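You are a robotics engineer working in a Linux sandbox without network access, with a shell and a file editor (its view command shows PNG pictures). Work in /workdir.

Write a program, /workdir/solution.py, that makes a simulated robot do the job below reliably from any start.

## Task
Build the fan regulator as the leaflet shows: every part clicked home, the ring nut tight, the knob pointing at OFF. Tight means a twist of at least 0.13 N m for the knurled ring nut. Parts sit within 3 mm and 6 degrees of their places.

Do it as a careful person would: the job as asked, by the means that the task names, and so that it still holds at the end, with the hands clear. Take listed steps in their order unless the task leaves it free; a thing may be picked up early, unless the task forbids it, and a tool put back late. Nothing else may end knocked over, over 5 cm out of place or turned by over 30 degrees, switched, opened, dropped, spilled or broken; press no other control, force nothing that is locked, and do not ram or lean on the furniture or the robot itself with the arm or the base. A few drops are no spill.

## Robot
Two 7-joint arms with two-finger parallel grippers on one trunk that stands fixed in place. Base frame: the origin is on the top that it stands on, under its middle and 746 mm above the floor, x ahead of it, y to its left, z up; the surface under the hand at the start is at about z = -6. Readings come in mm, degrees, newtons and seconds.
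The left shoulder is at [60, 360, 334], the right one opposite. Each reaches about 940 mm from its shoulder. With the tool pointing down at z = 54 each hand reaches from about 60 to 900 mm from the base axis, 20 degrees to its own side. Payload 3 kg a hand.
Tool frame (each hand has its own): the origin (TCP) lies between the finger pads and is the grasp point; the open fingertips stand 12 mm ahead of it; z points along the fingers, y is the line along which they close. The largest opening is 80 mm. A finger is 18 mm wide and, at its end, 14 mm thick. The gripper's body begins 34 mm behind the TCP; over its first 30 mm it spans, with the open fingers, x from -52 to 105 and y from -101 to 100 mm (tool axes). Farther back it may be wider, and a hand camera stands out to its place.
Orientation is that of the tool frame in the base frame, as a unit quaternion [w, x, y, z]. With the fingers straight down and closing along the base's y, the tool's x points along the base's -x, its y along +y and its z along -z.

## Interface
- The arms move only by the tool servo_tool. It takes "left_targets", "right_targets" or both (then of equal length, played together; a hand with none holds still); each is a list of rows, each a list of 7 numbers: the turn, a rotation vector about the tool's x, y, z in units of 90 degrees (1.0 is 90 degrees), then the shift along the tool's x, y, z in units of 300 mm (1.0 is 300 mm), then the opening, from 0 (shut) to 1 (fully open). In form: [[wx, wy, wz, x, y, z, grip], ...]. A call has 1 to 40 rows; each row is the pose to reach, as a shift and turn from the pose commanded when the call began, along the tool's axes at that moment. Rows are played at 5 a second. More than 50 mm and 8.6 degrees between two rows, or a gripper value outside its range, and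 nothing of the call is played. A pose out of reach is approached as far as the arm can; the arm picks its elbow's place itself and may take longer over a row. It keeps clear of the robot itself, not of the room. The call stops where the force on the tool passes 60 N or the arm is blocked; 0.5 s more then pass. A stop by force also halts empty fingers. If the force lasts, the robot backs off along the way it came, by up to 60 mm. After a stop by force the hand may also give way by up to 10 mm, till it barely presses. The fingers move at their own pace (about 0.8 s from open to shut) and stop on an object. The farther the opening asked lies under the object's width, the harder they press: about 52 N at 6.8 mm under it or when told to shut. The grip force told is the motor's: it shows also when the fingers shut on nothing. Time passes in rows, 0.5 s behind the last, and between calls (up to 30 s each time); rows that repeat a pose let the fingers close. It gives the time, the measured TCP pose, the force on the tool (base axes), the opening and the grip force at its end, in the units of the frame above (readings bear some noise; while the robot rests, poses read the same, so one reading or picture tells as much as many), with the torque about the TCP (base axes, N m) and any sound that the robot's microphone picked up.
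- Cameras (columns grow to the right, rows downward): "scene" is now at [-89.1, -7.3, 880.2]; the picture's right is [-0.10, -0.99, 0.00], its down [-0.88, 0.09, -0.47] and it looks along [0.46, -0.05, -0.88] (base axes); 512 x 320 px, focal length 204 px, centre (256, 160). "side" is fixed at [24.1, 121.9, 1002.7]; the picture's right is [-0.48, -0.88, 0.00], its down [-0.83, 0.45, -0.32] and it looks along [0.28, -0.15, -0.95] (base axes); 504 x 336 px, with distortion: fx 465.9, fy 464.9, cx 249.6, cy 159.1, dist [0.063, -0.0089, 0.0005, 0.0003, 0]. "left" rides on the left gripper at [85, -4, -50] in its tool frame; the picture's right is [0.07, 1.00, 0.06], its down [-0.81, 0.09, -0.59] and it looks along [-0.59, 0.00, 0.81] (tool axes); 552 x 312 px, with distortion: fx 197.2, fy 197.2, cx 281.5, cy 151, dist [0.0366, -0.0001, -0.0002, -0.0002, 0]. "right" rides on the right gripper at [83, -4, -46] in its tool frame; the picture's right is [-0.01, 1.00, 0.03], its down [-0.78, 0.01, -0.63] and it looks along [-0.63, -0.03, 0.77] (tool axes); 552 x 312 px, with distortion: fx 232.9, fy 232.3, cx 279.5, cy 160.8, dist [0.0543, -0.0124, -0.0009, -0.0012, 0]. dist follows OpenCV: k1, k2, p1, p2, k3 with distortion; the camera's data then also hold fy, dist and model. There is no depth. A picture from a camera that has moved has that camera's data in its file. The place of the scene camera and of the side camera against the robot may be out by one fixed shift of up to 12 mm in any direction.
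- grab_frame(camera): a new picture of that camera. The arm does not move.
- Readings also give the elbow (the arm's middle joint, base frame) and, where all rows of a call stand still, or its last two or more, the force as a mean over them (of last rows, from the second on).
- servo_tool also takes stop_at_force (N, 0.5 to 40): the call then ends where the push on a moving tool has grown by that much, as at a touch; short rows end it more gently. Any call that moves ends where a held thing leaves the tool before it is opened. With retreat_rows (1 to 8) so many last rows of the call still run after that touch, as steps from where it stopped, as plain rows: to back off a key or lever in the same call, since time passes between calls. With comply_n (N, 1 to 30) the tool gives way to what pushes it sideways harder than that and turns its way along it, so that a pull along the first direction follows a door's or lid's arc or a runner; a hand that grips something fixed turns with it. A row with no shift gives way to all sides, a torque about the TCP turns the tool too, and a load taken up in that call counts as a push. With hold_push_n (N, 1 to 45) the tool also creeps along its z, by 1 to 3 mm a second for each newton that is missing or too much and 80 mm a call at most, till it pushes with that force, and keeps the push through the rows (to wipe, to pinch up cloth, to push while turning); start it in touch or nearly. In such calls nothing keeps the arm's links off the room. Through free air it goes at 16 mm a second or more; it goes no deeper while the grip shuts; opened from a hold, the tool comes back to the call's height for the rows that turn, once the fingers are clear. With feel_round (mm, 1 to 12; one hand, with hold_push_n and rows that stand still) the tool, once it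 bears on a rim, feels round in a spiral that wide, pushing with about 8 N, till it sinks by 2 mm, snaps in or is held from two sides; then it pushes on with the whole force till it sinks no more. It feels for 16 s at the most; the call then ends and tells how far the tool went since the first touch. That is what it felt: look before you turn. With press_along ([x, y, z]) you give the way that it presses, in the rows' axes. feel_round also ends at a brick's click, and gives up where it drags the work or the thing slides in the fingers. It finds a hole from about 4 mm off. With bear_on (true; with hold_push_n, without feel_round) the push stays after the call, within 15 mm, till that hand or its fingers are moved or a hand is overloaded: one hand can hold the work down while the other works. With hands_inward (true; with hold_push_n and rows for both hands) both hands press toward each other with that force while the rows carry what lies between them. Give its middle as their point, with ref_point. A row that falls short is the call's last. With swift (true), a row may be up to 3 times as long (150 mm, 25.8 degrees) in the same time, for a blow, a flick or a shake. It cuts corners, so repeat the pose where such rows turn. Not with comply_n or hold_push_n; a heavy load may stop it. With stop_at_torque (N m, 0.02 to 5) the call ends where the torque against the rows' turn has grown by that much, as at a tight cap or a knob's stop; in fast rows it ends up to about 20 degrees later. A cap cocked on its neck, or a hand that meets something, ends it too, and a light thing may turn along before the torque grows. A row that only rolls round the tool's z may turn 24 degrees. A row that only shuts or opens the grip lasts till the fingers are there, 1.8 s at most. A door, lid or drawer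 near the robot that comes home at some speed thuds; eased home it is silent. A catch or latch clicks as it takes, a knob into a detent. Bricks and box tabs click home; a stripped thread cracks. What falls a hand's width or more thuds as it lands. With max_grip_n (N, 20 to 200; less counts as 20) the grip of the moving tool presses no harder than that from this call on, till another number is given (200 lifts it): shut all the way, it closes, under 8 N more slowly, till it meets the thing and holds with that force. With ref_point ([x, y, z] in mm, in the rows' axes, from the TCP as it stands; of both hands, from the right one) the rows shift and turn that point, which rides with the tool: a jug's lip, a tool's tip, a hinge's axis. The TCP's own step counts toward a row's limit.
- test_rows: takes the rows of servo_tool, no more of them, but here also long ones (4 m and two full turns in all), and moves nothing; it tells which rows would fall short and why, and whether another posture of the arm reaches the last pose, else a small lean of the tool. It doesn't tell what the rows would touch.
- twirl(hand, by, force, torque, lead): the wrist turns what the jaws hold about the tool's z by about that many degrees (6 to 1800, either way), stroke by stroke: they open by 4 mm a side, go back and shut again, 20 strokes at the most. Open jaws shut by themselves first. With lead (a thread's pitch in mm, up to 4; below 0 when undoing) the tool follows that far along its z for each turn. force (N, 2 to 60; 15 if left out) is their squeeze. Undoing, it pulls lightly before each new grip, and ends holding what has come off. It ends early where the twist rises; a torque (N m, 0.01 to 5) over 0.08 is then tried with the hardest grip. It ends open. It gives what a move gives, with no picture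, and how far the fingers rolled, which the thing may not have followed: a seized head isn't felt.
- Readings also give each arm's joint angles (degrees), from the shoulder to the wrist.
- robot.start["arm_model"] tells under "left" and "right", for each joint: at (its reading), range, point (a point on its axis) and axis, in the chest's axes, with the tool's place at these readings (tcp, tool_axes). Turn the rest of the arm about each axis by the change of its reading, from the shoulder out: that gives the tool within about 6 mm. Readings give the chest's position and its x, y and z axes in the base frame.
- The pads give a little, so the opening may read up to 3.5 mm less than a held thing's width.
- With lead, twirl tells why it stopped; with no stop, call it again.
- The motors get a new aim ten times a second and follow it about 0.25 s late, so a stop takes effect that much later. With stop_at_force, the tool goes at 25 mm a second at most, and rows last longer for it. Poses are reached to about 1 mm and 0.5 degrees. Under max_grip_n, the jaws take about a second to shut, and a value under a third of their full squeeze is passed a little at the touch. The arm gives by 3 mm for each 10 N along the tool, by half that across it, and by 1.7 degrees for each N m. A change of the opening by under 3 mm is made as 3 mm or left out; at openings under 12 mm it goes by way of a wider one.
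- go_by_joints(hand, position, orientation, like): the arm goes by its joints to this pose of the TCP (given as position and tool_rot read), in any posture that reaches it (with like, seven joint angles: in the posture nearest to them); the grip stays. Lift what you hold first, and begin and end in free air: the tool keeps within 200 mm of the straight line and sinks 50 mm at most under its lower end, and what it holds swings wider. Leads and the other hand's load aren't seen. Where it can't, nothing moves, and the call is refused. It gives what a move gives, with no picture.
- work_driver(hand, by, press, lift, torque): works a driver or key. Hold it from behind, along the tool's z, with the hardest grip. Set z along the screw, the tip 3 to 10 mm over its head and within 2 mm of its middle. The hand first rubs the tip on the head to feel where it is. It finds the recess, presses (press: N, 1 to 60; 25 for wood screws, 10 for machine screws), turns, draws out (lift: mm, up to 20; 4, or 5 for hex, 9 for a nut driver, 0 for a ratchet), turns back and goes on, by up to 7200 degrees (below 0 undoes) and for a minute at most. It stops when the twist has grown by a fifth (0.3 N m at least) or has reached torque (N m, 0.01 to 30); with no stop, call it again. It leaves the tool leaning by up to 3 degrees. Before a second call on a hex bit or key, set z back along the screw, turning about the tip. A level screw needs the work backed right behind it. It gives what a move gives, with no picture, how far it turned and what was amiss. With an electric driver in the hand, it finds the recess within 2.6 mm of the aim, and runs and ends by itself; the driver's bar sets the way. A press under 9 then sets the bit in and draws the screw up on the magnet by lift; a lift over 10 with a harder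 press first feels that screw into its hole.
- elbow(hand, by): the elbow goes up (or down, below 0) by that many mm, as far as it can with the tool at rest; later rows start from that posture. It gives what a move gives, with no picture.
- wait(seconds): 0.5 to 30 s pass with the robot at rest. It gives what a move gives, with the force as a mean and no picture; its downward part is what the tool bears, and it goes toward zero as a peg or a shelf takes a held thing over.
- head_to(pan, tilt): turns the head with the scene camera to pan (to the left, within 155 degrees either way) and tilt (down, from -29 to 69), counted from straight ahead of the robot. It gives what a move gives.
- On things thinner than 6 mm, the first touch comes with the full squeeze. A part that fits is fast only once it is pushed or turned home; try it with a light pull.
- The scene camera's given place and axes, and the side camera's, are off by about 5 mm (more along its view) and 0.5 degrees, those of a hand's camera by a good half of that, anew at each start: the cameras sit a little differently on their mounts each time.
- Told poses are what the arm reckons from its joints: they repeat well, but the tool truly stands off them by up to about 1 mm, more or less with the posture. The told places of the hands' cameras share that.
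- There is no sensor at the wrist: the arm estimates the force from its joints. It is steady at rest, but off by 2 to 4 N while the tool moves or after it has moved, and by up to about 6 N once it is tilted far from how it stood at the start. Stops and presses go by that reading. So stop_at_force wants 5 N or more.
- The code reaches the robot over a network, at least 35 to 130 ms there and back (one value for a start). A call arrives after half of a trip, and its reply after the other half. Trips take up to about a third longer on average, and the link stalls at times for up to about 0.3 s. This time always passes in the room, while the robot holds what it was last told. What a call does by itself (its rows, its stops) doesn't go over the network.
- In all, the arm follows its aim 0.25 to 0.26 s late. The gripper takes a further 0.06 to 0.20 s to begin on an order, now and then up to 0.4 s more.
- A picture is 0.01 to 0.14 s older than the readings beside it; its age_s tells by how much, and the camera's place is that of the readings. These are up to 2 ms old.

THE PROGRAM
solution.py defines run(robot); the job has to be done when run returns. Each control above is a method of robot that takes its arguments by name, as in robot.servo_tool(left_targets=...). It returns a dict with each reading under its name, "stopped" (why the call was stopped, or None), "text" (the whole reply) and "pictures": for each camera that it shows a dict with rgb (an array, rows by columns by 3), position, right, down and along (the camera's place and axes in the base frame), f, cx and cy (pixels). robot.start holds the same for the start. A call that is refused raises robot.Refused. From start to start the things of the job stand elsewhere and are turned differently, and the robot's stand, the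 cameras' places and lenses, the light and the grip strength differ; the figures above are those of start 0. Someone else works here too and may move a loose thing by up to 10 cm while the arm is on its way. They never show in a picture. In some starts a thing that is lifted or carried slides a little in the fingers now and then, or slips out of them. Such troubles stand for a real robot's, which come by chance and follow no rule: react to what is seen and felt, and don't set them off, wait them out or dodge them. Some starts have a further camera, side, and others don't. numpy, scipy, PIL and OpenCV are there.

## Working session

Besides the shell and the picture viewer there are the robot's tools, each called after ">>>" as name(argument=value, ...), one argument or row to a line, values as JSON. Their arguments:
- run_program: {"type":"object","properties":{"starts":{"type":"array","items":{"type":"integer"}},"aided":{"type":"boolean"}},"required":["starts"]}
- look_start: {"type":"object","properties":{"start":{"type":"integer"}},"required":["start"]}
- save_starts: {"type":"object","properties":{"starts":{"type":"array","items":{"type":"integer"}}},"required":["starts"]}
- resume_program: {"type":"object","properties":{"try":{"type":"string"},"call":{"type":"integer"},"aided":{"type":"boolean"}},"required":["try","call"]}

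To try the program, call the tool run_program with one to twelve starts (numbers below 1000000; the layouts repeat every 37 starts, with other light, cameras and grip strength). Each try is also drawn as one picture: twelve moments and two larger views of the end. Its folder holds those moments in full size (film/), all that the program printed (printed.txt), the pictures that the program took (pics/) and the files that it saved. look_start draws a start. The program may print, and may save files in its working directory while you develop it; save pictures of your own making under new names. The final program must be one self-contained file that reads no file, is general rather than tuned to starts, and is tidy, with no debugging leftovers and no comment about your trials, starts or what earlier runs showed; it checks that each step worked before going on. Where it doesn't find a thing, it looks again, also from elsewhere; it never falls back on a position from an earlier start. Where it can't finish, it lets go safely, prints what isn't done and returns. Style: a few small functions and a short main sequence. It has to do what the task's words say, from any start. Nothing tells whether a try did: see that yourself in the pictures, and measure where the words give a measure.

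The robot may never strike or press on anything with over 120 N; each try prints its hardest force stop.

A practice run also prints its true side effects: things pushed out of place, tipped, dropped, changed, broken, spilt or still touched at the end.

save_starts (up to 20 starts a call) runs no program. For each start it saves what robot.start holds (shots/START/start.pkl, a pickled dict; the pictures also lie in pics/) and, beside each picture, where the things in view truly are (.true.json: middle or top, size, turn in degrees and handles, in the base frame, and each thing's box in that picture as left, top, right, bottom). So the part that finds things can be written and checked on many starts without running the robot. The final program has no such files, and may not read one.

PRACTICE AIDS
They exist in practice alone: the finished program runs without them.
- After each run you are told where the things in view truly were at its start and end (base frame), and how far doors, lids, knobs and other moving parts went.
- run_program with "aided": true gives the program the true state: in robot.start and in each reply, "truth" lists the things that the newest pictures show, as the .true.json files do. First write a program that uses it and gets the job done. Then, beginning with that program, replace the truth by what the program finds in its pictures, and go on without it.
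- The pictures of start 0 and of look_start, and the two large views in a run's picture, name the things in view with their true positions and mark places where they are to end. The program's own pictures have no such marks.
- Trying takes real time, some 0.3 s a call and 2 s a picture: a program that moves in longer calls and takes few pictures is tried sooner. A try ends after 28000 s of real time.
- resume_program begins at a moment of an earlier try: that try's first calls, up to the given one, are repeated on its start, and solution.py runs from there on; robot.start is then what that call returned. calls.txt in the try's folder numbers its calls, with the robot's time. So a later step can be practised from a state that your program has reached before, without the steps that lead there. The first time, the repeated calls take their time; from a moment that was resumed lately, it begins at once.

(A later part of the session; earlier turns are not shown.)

```bash
cd /workdir/dev && cat e_see.py f_plan.py
```

```text
# ---------------------------------------------------------------- finding things by colour

def tones(view):
    """Per pixel: red against green, yellow against blue, and lightness, all as logarithms."""
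    logs = np.log(cv2.GaussianBlur(view.rgb, (0, 0), 0.8) + 10)
    return logs @ np.array([[1, -1, 0], [0.5, 0.5, -1], [1 / 3] * 3], np.float32).T


def has_colour(tone, colour):
    hue, spread, palest, deepest, darkest, lightest = colour
    depth = np.hypot(tone[..., 0], tone[..., 1])
    return ((abs(wrap(bearing(tone.T).T - hue)) <= spread) & (depth >= palest) & (depth < deepest)
            & (tone[..., 2] > darkest) & (tone[..., 2] < lightest))


def strangeness(tone, usual):
    """How many standard deviations each pixel is from most of the usual ones."""
    middle, spread = np.median(usual, 0), np.diag([0.03, 0.05, 0.3]) ** 2
    for _ in range(3):
        off = usual - middle
        off = off[np.sum(off @ inv(spread) * off, 1) < 9]
        spread = off.T @ off / (len(off) + 1) + np.diag([0.012, 0.018, 0.15]) ** 2
    return norm((tone - middle) @ np.linalg.cholesky(inv(spread)).astype(np.float32), axis=-1)


class Sight:
    """A view, with how much each pixel stands out from the mat or the table behind it."""

    def __init__(self, view, nest, clutter):
        self.view, self.tone, self.maps = view, tones(view), {}
        size, eye = view.rgb.shape[1::-1], view.camera[:3, 3]
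        pixels = np.stack(np.meshgrid(*[np.arange(1, n, 3) for n in size]), -1)
        top, ground = (view.on_plane(pixels, nest.outer(depth * Z)[2]) for depth in (-0.2, -12))

        def region(flags):
            return cv2.resize(flags.reshape(pixels.shape[:2]).astype(np.uint8), size)

        mat, slab = nest.like(MAT).distance(top) < 0, nest.like(MAT).hides(eye, ground, 0)
        busy = np.any([thing.hides(eye, ground, 3) for thing in clutter], 0)
        hand = np.any([finger.hides(eye, ground) for finger in fingers(view.tool, view.width)], 0)
        self.seen, self.standout = 1 - region(hand), 1 - 0.3 * region(busy).astype(np.float32)
        level = np.median(self.tone[::4, ::4, 2])
        for surface in (mat, slab & ~mat, ~slab):
            area = region(surface & ~busy & ~hand)
            usual = self.tone[area > 0]
            if len(usual) > 300:
                near = cv2.dilate(area, np.ones((7, 7))) > 0
                odd = strangeness(self.tone[near], usual[::len(usual) // 3000 + 1])
                self.standout[near] = np.clip((odd - 2.5) / 2, 0, self.standout[near])
        self.standout = cv2.dilate(cv2.erode(self.standout, np.ones((5, 5))), np.ones((3, 3)))
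        self.tone[..., 2] -= level

    def evidence(self, colour, points):
        """From 1 where the picture shows a thing of this colour at a point to -1 where not; 0 where it can't tell."""
        if colour not in self.maps:
            votes = (2 * has_colour(self.tone, colour) * self.standout - 1) * self.seen
            if colour is BRASS:
                votes[(votes < 0) & has_colour(self.tone, GLARE) & (self.standout > 0.9)] = 0
            self.maps[colour] = np.pad(votes[1:-1, 1:-1], 1).astype(np.float32)
        return sample(self.maps[colour], self.view.project(points))


CELL = 3.0
GROUND = np.stack(np.meshgrid(np.arange(30, 620, CELL), np.arange(-600, 680, CELL), [0]), -1)[:, :, 0]


def coolness(views, points):
    """How much bluer than wood the points look in the views; zero where they aren't seen."""
    total, count = 0, 0.1
    for view in views:
        seen = in_sight(view, points.reshape(-1, 3)).reshape(points.shape[:-1])
        total, count = total + seen * sample(0.3 - tones(view)[..., :2].sum(-1), view.project(points)), count + seen
    return total / count


def find_mat(views):
    """The mat, as the bluest rectangle of its size in the views, and how well its edges fit."""
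    ground, options = cv2.blur(coolness(views, GROUND), (11, 11)), []
    for yaw in range(-120, -59, 2):
        corners = apply(turn(yaw * Z), 0.96 * MAT.corners[0][:4])[:, :2] / CELL + 125
        rectangle = cv2.fillConvexPoly(np.zeros((251, 251)), np.round(corners).astype(np.int32), 1)
        score = cv2.filter2D(ground, -1, rectangle, borderType=cv2.BORDER_CONSTANT)
        options.append((score.max(), shift(GROUND.reshape(-1, 3)[score.argmax()]) @ turn(yaw * Z)))
    return fit(Thing(MAT, best(options), 0.96), views, [20, 20, 20, 0, 0, 3, 0.05], (16, 8, 4, 4, 3))


def find_leaflet(views, nest):
    """The leaflet, as the sheet that leans behind the mat, and how well its edges fit."""
    guesses = [Thing(LEAFLET, nest.frame(x, 162, -7) @ turn(LEAFLET_LEAN * X)) for x in range(-160, 161, 4)]
    feet = np.array([guess.outer(np.mgrid[-210:211:4, 8:40:4, :1].T.reshape(-1, 3)) for guess in guesses])
    return fit(guesses[coolness(views, feet).sum(1).argmax()], views, [10, 10, 0, 0, 0, 4], (12, 6, 3, 2))


def likely_places(part, sights, bench):
    """Scores and places of the patches that have the part's colour and size."""
    places = GROUND + (cv2.dilate(bench.floor(GROUND), np.ones((3, 3)))[..., None] + 0.8 * part.size.min()) * Z
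    votes = np.array([sight.evidence(part.colours[0], places) for sight in sights])
    shown = np.maximum(votes, 0).sum(0) / (np.sum(votes != 0, 0) + 0.3)
    radius = np.sqrt(np.prod(np.sort(part.size)[1:]) / np.pi) / CELL
    score = cv2.GaussianBlur(shown, (0, 0), 0.6 * radius) - cv2.GaussianBlur(shown, (0, 0), 1.5 * radius)
    peaks = (score == cv2.dilate(score, np.ones((9, 9)))) & (score > 0.12)
    return zip(score[peaks], places[peaks])


CUBE = np.vstack([np.roll([[side, a, b] for a in np.linspace(-5, 5, 6) / 6 for b in np.linspace(-5, 5, 6) / 6], k, 1)
                  for side in (1, -1) for k in range(3)])


def patches(part):
    """For each coloured solid of the part: its colour, points over its surface, and their areas as vectors."""
    for colour, corners, (normals, offsets) in zip(part.colours, part.shape.corners, part.shape.hulls):
        middle, half = corners.mean(0), np.ptp(corners, axis=0) / 2
        planes = normals / (offsets - normals @ middle)[:, None]
        depths = CUBE * half @ planes.T
        reach = 1 / depths.max(1, keepdims=True)
        yield colour, middle + CUBE * half * reach, planes[depths.argmax(1)] * reach ** 3 * half.prod() / 9


def covered(part, sights, bench, turns, places):
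    """Rests the part at these turns and places; tells the areas of its colour that it then covers, less all others."""
    def outer(points):
        return places[:, None] + (points - part.middle) * bench.nest.scale @ turns.transpose(0, 2, 1)

    rim = outer(np.vstack([*part.shape.corners, part.shape.edges[::len(part.shape.edges) // (50 if part.small else 150), :3]]))
    places[:, 2] += (bench.floor(rim) - rim[..., 2]).max(1)
    total = 0
    for (colour, points, areas), sight in itertools.product(patches(part), sights):
        facing = np.maximum((unit(sight.view.camera[:3, 3] - places)[:, None] @ turns)[:, 0] @ areas.T, 0)
        total += np.sum(facing * sight.evidence(colour, outer(points)), 1)
    return total


def likely_poses(part, sights, bench, place, flat, random):
    """Different poses near the place that match the part's colour best, lying flat or leaning anyhow."""
    tips = [0, 90 * X, 90 * Y][:(2 if part.round else 3) if part.small else 1]
    turns = np.array([(turn(yaw * Z) @ turn(tip + (not flat) * random.normal(0, 25 if part.small else 5, 3)))[:3, :3]
                      for tip in tips for yaw in range(0, 360, 40)])
    seeds, places = np.arange(len(turns)), np.tile(place, (len(turns), 1))
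    for stride in 0.75 ** np.arange(10):
        steps = stride * random.normal(size=(len(seeds), 9, 6)) * (np.arange(9) > 0)[:, None]
        spins = Rotation.from_rotvec(steps[..., 3:].reshape(-1, 3) * [not flat, not flat, 1] * 0.3).as_matrix()
        turns = spins @ np.repeat(turns, 9, 0)
        places = (places[:, None] + steps[..., :3] * (3 + part.size.max() / 8)).reshape(-1, 3)
        scores = covered(part, sights, bench, turns, places)
        winners = 9 * seeds + scores.reshape(-1, 9).argmax(1)
        turns, places, scores = turns[winners], places[winners], scores[winners]
    things = []
    for seed in np.argsort(-scores):
        pose = shift(places[seed])
        pose[:3, :3] = turns[seed]
        thing = Thing(part.shape, pose @ shift(-part.middle * bench.nest.scale), bench.nest.scale)
        if scores[seed] > 0.75 * scores.max() and all(other.distance(thing.corners()).max() > 2 for other in things):
            thing.score = scores[seed]  # DEBUG
            things.append(thing)
    return things[:4]


MARK = np.array(list(itertools.product([1], np.linspace(-1, 1, 9), np.linspace(-1, 1, 15))))


def the_right_way_round(part, thing, views, others):
    """The part turned so that its marks lie where the pictures show them, or else where none can see them."""
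    if not len(part.marks):
        return thing
    poses, score = thing.pose @ np.diag([thing.scale] * 3 + [1]) @ part.turns, 0
    for mark, view in itertools.product(part.marks, views):
        points = (MARK @ mark) @ poses[:, :3, :3].transpose(0, 2, 1) + poses[:, None, :3, 3]
        middles, normals = points.mean(1), unit(poses[:, :3, :3] @ np.cross(*mark[1:]))
        facing = np.sum(unit(view.camera[:3, 3] - middles) * normals, 1) * in_sight(view, middles, others)
        colours = sample(view.rgb, view.project(points)) + 10
        plain = np.median(colours, 1, keepdims=True)
        contrast = np.average(norm(colours - plain, axis=2) / norm(plain, axis=2), 1, np.exp(-4 * MARK[:, 1] ** 2))
        score += np.clip(facing - 0.2, 0, 0.4) * (contrast - 0.1)
    the_right_way_round.debug = score  # DEBUG
    pose = poses[score.argmax()]
    pose[:3, :3] /= thing.scale
    return thing.at(pose)


def levelled(part, thing):
    """The part lying flat on its nearest face, and how far it had to tip for that."""
    axes = thing.pose[:3, 2 if part.round else 0:3].T
    tip, middle = swing(best((axis[2], axis) for axis in [*axes, *-axes]), Z), thing.outer(part.middle)
    return thing.at(shift(middle) @ turn(tip) @ shift(-middle) @ thing.pose), norm(tip)


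def refined(part, thing, views, others):
    """The part fitted to its edges from a near guess, and how well it fits; lying flat counts for a little."""
    for reaches in ((4, 3, 2), (2, 2)):
        thing, quality = fit(the_right_way_round(part, thing, views, others), views, [3, 3, 1, 8, 8, 10], reaches, others)
    flat, tip = levelled(part, thing)
    flat, flat_quality = fit(flat, views, [2, 2, 1, 0, 0, 5], (3, 2, 1.5), others) if tip < 12 else (None, -1)
    return (flat, flat_quality) if flat_quality > quality - (0.15 if tip < 6.5 else 0.06) else (thing, quality - 0.06)


def measure(part, sights, bench, place, rounds=4):
    """The part as it lies near the place, and how well it fits there."""
    sights = [sight for sight in sights if in_sight(sight.view, np.array([place]))[0]]
    views, random, options = [sight.view for sight in sights], np.random.default_rng(0), [(None, 0)]
    seat = bench.seated(part)
    for count in range(rounds * bool(sights)):
        guesses = likely_poses(part, sights, bench, place, count == 0, random)
        if count == 0 and norm((place - seat.position)[:2]) < 20:
            guesses += [seat.at(seat.frame(height * Z)) for height in (1, 5, 9)]
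        options += [refined(part, guess, views, bench.screens(part)) for guess in guesses]
        if max(quality for _, quality in options) > 0.75 - 0.1 * count:
            break
    measure.debug = options  # DEBUG
    return max(options, key=lambda option: option[1])


def agreement(part, thing, sights, others=()):
    """From 1 where the pictures show the part's colour all over it to -1 where they show none of it."""
    _, points, _ = next(patches(part))
    points = thing.outer(0.8 * points + 0.2 * part.middle)
    votes = np.array([sight.evidence(part.colours[0], points) * in_sight(sight.view, points, others) for sight in sights])
    return votes.sum() / max(np.count_nonzero(votes), len(points) / 2)


def plausibility(part, place, bench):
    """One for a place on or beside the mat; less far from it, over another thing, or where a close look failed."""
    beyond = bench.nest.like(MAT).distance(place) - 75
    others = bench.lying(part) + ([] if part in bench.handled else bench.built())
    over = any(thing.hides(place + 99 * Z, np.array([place - 99 * Z]))[0] for thing in others)
    doubts = sum(doubted is part and norm(place - there) < 20 for doubted, there in bench.doubts)
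    return np.exp(-max(beyond, 0) / 50) * 0.3 ** over * 0.5 ** doubts


def search(part, sights, bench):
    """The likeliest of the things that look like the part in the pictures, or None."""
    places = [(score * plausibility(part, place, bench), place) for score, place in likely_places(part, sights, bench)]
    options = [(0.02, None)]
    for _, place in sorted(places, key=lambda pair: -pair[0])[:4]:
        thing, quality = measure(part, sights, bench, place, rounds=2)
        if thing:
            on_edge = part is NUT and abs(thing.pose[2, 2]) < 0.7
            options.append((quality * (agreement(part, thing, sights, bench.screens(part)) + 0.2)
                            * plausibility(part, thing.outer(part.middle), bench) * 0.4 ** on_edge, thing))
    search.debug = options  # DEBUG
    return best(options)


# ---------------------------------------------------------------- planning grasps

TILT_RANGE = (-25, 50)
PAD = np.array(list(itertools.product(np.arange(-8.5, 9), [0], np.arange(-5.5, 12))))
PAD_SHIFTS = np.array(sorted(itertools.product(np.arange(-16, 16.1, 0.4), [0], np.arange(-30, 4, 0.4)), key=norm))

# Held is the part's pose in the shut hand, tilt that of the hand as it sets the part down.
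Grasp = collections.namedtuple("Grasp", "cost pose opening held width tilt final")
Move = collections.namedtuple("Move", "arm grasp target")


def closing_lines(part, thing):
    """The roughly level lines along which the jaws can close on the part."""
    x, y, z = thing.pose[:3, :3].T
    lines = [x, y, z]
    if part.round:
        level = unit(np.cross(z, Z)) if abs(z[2]) < 0.97 else x
        lines = [apply(turn(angle * z), level) for angle in range(0, 180, 15)] + [z]
    return [sign * line for line in lines for sign in (1, -1) if abs(line[2]) < 0.6]


def turnings(part, thing, hand):
    """The faces that this hand can bring uppermost, with its tilt at setting down and the angle left to topple."""
    closing, axis = hand[:3, 1], thing.pose[:3, 2]
    first = axis if abs(closing @ axis) < 0.5 else unit(Z - closing[2] * closing) if part.round else thing.pose[:3, 0]
    for quarter in range(4):
        face = apply(turn(90 * quarter * closing), first)
        wanted = bearing([-face @ hand[:3, 2], face @ hand[:3, 0]])
        tilt, leeway = np.clip(wanted, *TILT_RANGE), 16
        if part is SWITCH and face @ axis > 0.99:  # It may lean on its shaft, and then has farther to turn.
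            tilt, leeway = np.clip(wanted - 20, tilt, 66), 26
        if abs(wanted - tilt) < leeway and (face @ axis > axis[2] + 0.1 or face[2] > 0.7):
            yield face, tilt, abs(wanted - tilt)


def grasp_on(part, thing, hand, aim, margins):
    """The hand's pose with the pads as near the aim as the fingertips' margins allow, and the area that they hold."""
    corners = thing.outer(part.shape.corners[0])
    places, allowed = aim + (PAD_SHIFTS - 3 * Z) @ hand[:3, :3].T, True
    for up, margin in margins:
        allowed &= places @ up - abs(up @ hand[:3, :3]) @ [9, 0, 12] >= (corners @ up).min() + margin
    pose = placed(hand, places[allowed.argmax()])
    pad = apply(pose, PAD + (np.ptp(corners @ hand[:3, 1]) / 2 - 0.7) * Y)
    return pose, np.sum(thing.distance(pad) < 0) * allowed.any()


def square_grasps(part, thing, offsets=(0,)):
    """Ways to hold the part squarely; those that stand it up cost less, and those that can seat it least."""
    corners, (_, lengthwise, axis) = thing.outer(part.shape.corners[0]), thing.pose[:3, :3].T
    for closing, tilt in itertools.product(closing_lines(part, thing), (0, 15, -15, 32, *TILT_RANGE, 57)):
        level = hand_pose([0, 0, 0], bearing(closing) - 90)
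        hand = turn(swing(level[:3, 1], closing)) @ level @ turn(tilt * Y)
        length, width, height = np.ptp(corners @ np.c_[level[:3, 0], closing, Z], axis=0)
        ready = (axis[2] > 0.99 and abs(tilt) < (40 if part in (BOARD, DIAL) else 6)
                 and (abs(closing @ lengthwise) > 0.99 or part.round or part is DIAL))
        for (face, end_tilt, topple), final, rise, offset in itertools.product(
                turnings(part, thing, hand), {False, ready}, {0, 3, 6, max(height - 7, 0)}, offsets):
            free = part.free if final else max(0.8, 1.25 * (end_tilt - TILT_RANGE[1]))
            margins = [(Z, min(0.8, part.free) + rise), (-(hand @ turn(-end_tilt * Y))[:3, 2], free)]
            pose, area = grasp_on(part, thing, hand, thing.outer(part.middle) + offset * length * level[:3, 0], margins)
            if area >= 22 and width < 72:
                cost = (abs(tilt) / 60 + 20 / area + rise / 10 + 3 * abs(offset) + abs(closing[2])
                        + max(topple - 16, 0) / 8 + max(end_tilt - TILT_RANGE[1], 0) / 20 - 4 * (face @ axis + final))
                yield Grasp(cost, pose, min(width + 16, 80), inv(pose) @ thing.pose, width, end_tilt, final)


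def easy_grasps(part, thing):
    for grasp in square_grasps(part, thing):
        yield from (grasp, grasp._replace(cost=grasp.cost + 0.3, opening=grasp.width + 8))


def awkward_grasps(part, thing):
    """Ways to get the part out of a corner: the jaws come off its middle or askew, and square it as they shut."""
    corners, middle = thing.outer(part.shape.corners[0]), thing.outer(part.middle)
    yaws = [0] if part.round and abs(thing.pose[2, 2]) > 0.97 else (0, 15, -15, 30, -30, 45)
    rolls = (0, 10, -10, 18, -18) if np.ptp(corners[:, 2]) > 20 else [0]
    for grasp in square_grasps(part, thing, (0, 0.13, -0.13, 0.26, -0.26)):
        carried_level = abs(angle_between(grasp.pose[:3, 2], -Z) - abs(grasp.tilt)) < 8 and not grasp.final
        for yaw, roll in itertools.product(yaws, rolls) if carried_level else [(0, 0)]:
            pose = shift(middle) @ turn(yaw * Z) @ turn(roll * grasp.pose[:3, 0]) @ shift(-middle) @ grasp.pose
            span = np.ptp(corners @ pose[:3, 1])
            for aside, room in [(0, 14), (0, 7)] + [(side * aside, 7) for aside in (12, 25) for side in (1, -1)]:
                if span + room + 2 * abs(aside) <= 81:
                    yield grasp._replace(cost=grasp.cost + abs(yaw) / 60 + abs(roll) / 20 + abs(aside) / 25 + 4 / room,
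                                         pose=pose @ shift(aside * Y), opening=min(span + room + 2 * abs(aside), 80))


def effort(arm, pose, opening, obstacles):
    """The arm's strain in lowering the hand to the pose; infinite where the hand doesn't fit there."""
    points = hand_points(arm, pose, opening)
    points[(points - pose[:3, 3]) @ pose[:3, 2] > 0, 2] += 2.3  # The fingertips may come near the ground.
    if not is_clear(points, obstacles, 2.5):
        return np.inf
    return max(arm.strain(pose), arm.strain(shift(60 * Z) @ pose))


def stages(bench, part, arm):
    """Free places on the mat, the roomiest and handiest first."""
    radius = norm(part.shape.high - part.shape.low) / 2
    spots = bench.nest.outer(np.mgrid[-280:281:20, radius - 120:100 - radius:15, :1].T.reshape(-1, 3))
    room = np.min([thing.distance(spots + 5 * Z) for thing in bench.standing()], 0) - radius
    score = np.minimum(room, 50) - norm(spots[:, :2] - [330, 60 * arm.sign], axis=1) / 10
    for _ in range(6):
        spot = spots[score.argmax()]
        score[norm(spots - spot, axis=1) < 50] = -np.inf
        yield spot


def set_downs(bench, part, grasp, arm):
    """Efforts and poses in which this grasp can set the part down so that the hand can take it further."""
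    others = bench.obstacles(without=part)
    for spot, yaw in itertools.product(stages(bench, part, arm), range(0, 360, 30)):
        there = bench.loose[part].at(hand_pose(spot, yaw, grasp.tilt) @ grasp.held)
        there = there.at(shift(spot - [*there.outer(part.middle)[:2], there.corners()[:, 2].min()]) @ there.pose)
        strain, (x, _, z) = effort(arm, there.pose @ inv(grasp.held), grasp.width + 20, others), there.pose[:3, :3].T
        if strain < 0.6 and is_clear(there.outer(part.shape.edges[:, :3]), bench.standing(part), 6) and any(
                all(effort(arm, hand_pose(spot + off, bearing(way), tilt), part.size[1] + 16, others) < 0.6
                    for off in ring(outline(16, 16), 16))
                for way, tilt in ([(x, 0), (-x, 0)] if abs(z[2]) > 0.7 else zip((-z, z), TILT_RANGE))):
            yield strain, there.pose


def seats(bench, part, grasp, arm):
    """Efforts and poses in which this grasp can seat the part. The nut goes on with the wrist straight."""
    seat = bench.seated(part).pose
    if part is NUT:
        seat = seat @ turn((bearing(seat[:3, 3] - arm.shoulder) - bearing(-(seat @ inv(grasp.held))[:3, 0])) * Z)
    others = bench.obstacles(without=part)[:-len(bench.built())]
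    for spin in part.ways_round:
        yield (10 if part is NUT else 3) * effort(arm, seat @ spin @ inv(grasp.held), grasp.width + 8, others), seat @ spin


def reluctance(bench, arm, pose):
    """What it costs to change arms, and to come in a way that was tried on this part before."""
    if any(move.arm is arm and are_near(move.grasp.pose, pose, 2, 4) for move in bench.out_of_reach):
        return np.inf
    tried = [move.grasp.pose for move in bench.tried + bench.out_of_reach
             if move.arm is arm and are_near(move.grasp.pose, pose, 25, 181)]
    return 0.5 * (arm is not bench.active) + sum(
        are_near(old, pose, 15, 12) + 0.7 * (angle_between(old[:3, 2], pose[:3, 2]) < 8) for old in tried)


def best_move(bench, part, grasps):
    """The best of the grasps' ways to bring the part a step nearer to its seat, or None."""
    choice, least, served, obstacles = None, np.inf, set(), bench.obstacles()
    for grasp, arm in itertools.product(sorted(grasps(part, bench.loose[part]), key=lambda g: g.cost), bench.arms):
        kind = arm, grasp.pose[:3, :3].tobytes(), grasp.tilt, grasp.final
        if kind in served or grasp.cost > least:
            continue
        cost = grasp.cost + effort(arm, grasp.pose, grasp.opening, obstacles)
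        cost += reluctance(bench, arm, grasp.pose) if cost < least else 0
        if cost < least:
            served.add(kind)
            for strain, target in itertools.islice((seats if grasp.final else set_downs)(bench, part, grasp, arm), 2):
                if cost + strain < least:
                    choice, least = Move(arm, grasp, target), cost + strain
    return choice


def drags(bench, part):
    """Ways to drag the part into the open: room to spare, arm, pose with the shut fingertips on the part, shift."""
    def room(points):
        return min(other.distance(points).min() for other in bench.standing(part))

    thing, others = bench.loose[part], bench.obstacles(without=part)
    rim = thing.outer(part.shape.edges[::3, :3]) + 2 * Z
    ways = [way for way in ring(circle(90), 0) if is_clear(np.vstack([rim + k * way / 4 for k in (1, 2, 3, 4)]), others, 0)]
    ways = sorted(ways, key=lambda way: -room(rim + way) - 0.02 * way @ np.mean(ways, 0))
    top = np.r_[thing.outer(part.middle)[:2], thing.outer(part.shape.corners[0])[:, 2].max()]
    for way, arm, yaw, tilt in itertools.product(ways[:1], bench.arms, range(0, 360, 10), (20, 35, 48, 56)):
        pose = hand_pose(top, yaw, tilt) @ shift(9, 0, -12)
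        strain = max(effort(arm, there, 0, others) for there in (pose, shift(way) @ pose))
        if strain < np.inf:
            yield min(room(hand_points(arm, pose, 0)), 30) - 10 * strain, arm, pose, way
```

```bash
cd /workdir/dev && cat g_bench.py
```

```text
# ---------------------------------------------------------------- the bench

class Bench:
    """What is known of the things on the table. One arm works at a time, by its own measure of the nest."""

    def __init__(self, robot):
        self.sounds = []  # What was heard since work on the present part began.
        self.arms = [Arm(robot, side, self.sounds) for side in ("right", "left")]
        self.active, self.leaflet, self.stand = self.arms[0], None, Thing(STAND, np.eye(4))
        self.nests, self.middles = {}, {}  # For each arm: where the base is, and where it was at first.
        self.loose, self.handled, self.fitted, self.walls = {}, set(), [], []
        self.survey_offsets = itertools.cycle(np.array([(0, 0, 0), (25, 60, 25), (10, -60, 50)]))
        self.tried, self.out_of_reach = [], []  # Moves made with the present part, and that an arm couldn't follow.
        self.doubts = []  # Parts and places where a close look didn't find them.

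    @property
    def nest(self):
        return self.nests[self.active]

    @property
    def clicked(self):
        return self.sounds.count("snap") > self.sounds.count("pop")

    def seated(self, part):
        return Thing(part.shape, self.nest.frame(part.seat), self.nest.scale)

    def built(self):
        return [self.nest] + [self.seated(part) for part in self.fitted]

    def lying(self, without=None):
        return [thing for part, thing in self.loose.items() if part is not without]

    def screens(self, part=None):
        """The things that may hide a part."""
        return [self.nest.like(MAT), *self.built(), *self.lying(part)]

    def standing(self, without=None):
        """Everything that stands on the table or the mat."""
        return [self.nest.like(RESTS), self.stand, self.leaflet.like(LEAFLET_ROOM), *self.lying(without), *self.built()]

    def obstacles(self, without=None):
        return [self.nest.like(TABLE), self.nest.like(MAT), *self.walls, *self.standing(without)]

    def floor(self, points):
        """The height of the table, the mat or what is built on it, under each point."""
        heights = height_map(self.nest, tuple(self.fitted))
        cells = np.clip(np.round(self.nest.inner(points)[..., :2] + 600).astype(int), 0, 1199)
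        return self.nest.position[2] + self.nest.scale * heights[cells[..., 1], cells[..., 0]]

    def ceiling(self, point):
        """The height above which the hand and its load pass over everything near the point."""
        near = self.built() if norm(self.nest.inner(point)[:2]) < 65 else []
        return max(thing.corners()[:, 2].max() for thing in [self.nest.like(HEADROOM), *near]) + 11

    def above(self, arm, pose):
        return shift((self.ceiling(pose[:3, 3]) - swept_points(arm, pose)[:, 2].min()) * Z) @ pose

    def airspace(self):
        return [self.nest.like(HEADROOM), *self.obstacles()] if self.leaflet else []

    def use(self, arm):
        if arm is not self.active or abs(arm.joints[2]) > 60:
            park(self, self.active)
        self.active = arm

    def go(self, arm, pose, onward=()):
        self.use(arm)
        return travel(self, arm, pose, onward)

    def go_above(self, arm, pose, opening):
        """Takes the hand to above the pose, if it can go down to it from there."""
        arm.opening = opening
        return self.go(arm, self.above(arm, pose), [pose])

    def sights(self, views):
        clutter = [self.leaflet, self.stand, self.stand.like(PLATES), *self.built()]
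        return [Sight(view, self.nests[view.arm], clutter) for view in views]


@functools.lru_cache(maxsize=1)
def height_map(nest, fitted):
    """Heights over the nest's frame, a cell to the millimetre."""
    solids = [MAT.corners[0] * [0.997, 0.992, 1], *RESTS.corners, *NEST.corners]
    solids += [part.shape.corners[0] + part.seat for part in fitted]
    heights = np.full((1200, 1200), -12.0)
    for corners in sorted(solids, key=lambda corners: corners[-1, 2]):
        cv2.fillConvexPoly(heights, np.round(corners[:len(corners) // 2, :2] + 600).astype(np.int32), corners[-1, 2])
    return heights


def survey(bench):
    """Pictures of the whole table from both hands; each survey takes them from other places."""
    views, offset = [], next(bench.survey_offsets)
    for arm in sorted(bench.arms, key=lambda arm: arm is not bench.active):
        arm.opening = 80
        for x, y, tilt in [(390, 370, 20), (285, 370, 42), (245, 120, 35), (390, 120, 20)]:
            if bench.go(arm, hand_pose(offset + [x, 40 + y * arm.sign, 290], 0, tilt) @ shift(-arm.mount[:3, 3])):
                views.append(arm.look())
    return views


def calibrate(bench, arm, views):
    """Measures the nest, the kit's scale and how the arm's camera truly sits on its hand."""
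    bench.use(arm)
    nest, views = bench.nest, [view for view in views if view.arm is arm]
    for side in (1, -1):
        for yaw in (60, -90):
            heading = bearing(nest.position - arm.shoulder) + side * arm.sign * yaw
            if bench.go(arm, hand_pose(nest.position, heading, 35) @ shift(-88 * Z)):
                views.append(arm.look())
        views += look_around(bench, [arm], nest.outer(12 * Z), 4)
        arm.mount = arm.told_mount
        found, quality = fit(nest, views, [5, 5, 5, 0, 0, 2, 0.03, 5, 3, 5, 0.4, 0.4, 0.4], (16, 8, 5, 3, 2, 1.5, 1.5))
        log("calibrated", arm.side, len(views), "q%.2f" % quality, found.position, round(found.scale, 3), arm.mount[:3, 3] - arm.told_mount[:3, 3], TRUTH and brief(TRUTH.get("regulator base")))  # DEBUG
        if quality > 0.42:
            bench.nests[arm], bench.middles[arm] = found, found.position
            return
    raise Failed("the regulator's base was not found")


def find_bench(bench):
    """Finds the mat, the leaflet and the nest; gives the pictures of the table."""
    for _ in range(3):
        views = survey(bench)
        mat, mat_quality = find_mat(views)
        leaflet, leaflet_quality = find_leaflet(views, mat.like(NEST))
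        log("mat q%.2f" % mat_quality, mat.position, "leaflet q%.2f" % leaflet_quality, leaflet.outer([0, 193, 0]), TRUTH and brief(TRUTH.get("fan regulator leaflet")))  # DEBUG
        if min(mat_quality, leaflet_quality) > 0.2:
            bench.nests, bench.leaflet = dict.fromkeys(bench.arms, mat.like(NEST)), leaflet
            bench.walls = [Thing(WALLS, mat.pose)]
            for arm in sorted(bench.arms, key=lambda arm: arm is not bench.active):
                calibrate(bench, arm, views)
            bench.leaflet, _ = find_leaflet(views, bench.nest)
            log("leaflet", bench.leaflet.outer([0, 193, 0]))  # DEBUG
            return views
    raise Failed("the kit's mat and leaflet were not found")


def take_stock(bench, views):
    """Notes roughly where each loose part lies, the large ones first so that they aren't taken for small ones."""
    sights, bench.loose = bench.sights(views), {}
    for part in sorted(set(PARTS) - set(bench.fitted), key=lambda part: -part.size.prod()):
        thing = search(part, sights, bench)
        if thing:
            bench.loose[part] = thing
        log(" stock", part.name, [round(float(o[0]), 2) for o in search.debug[1:]], versus(part, thing))  # DEBUG
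```

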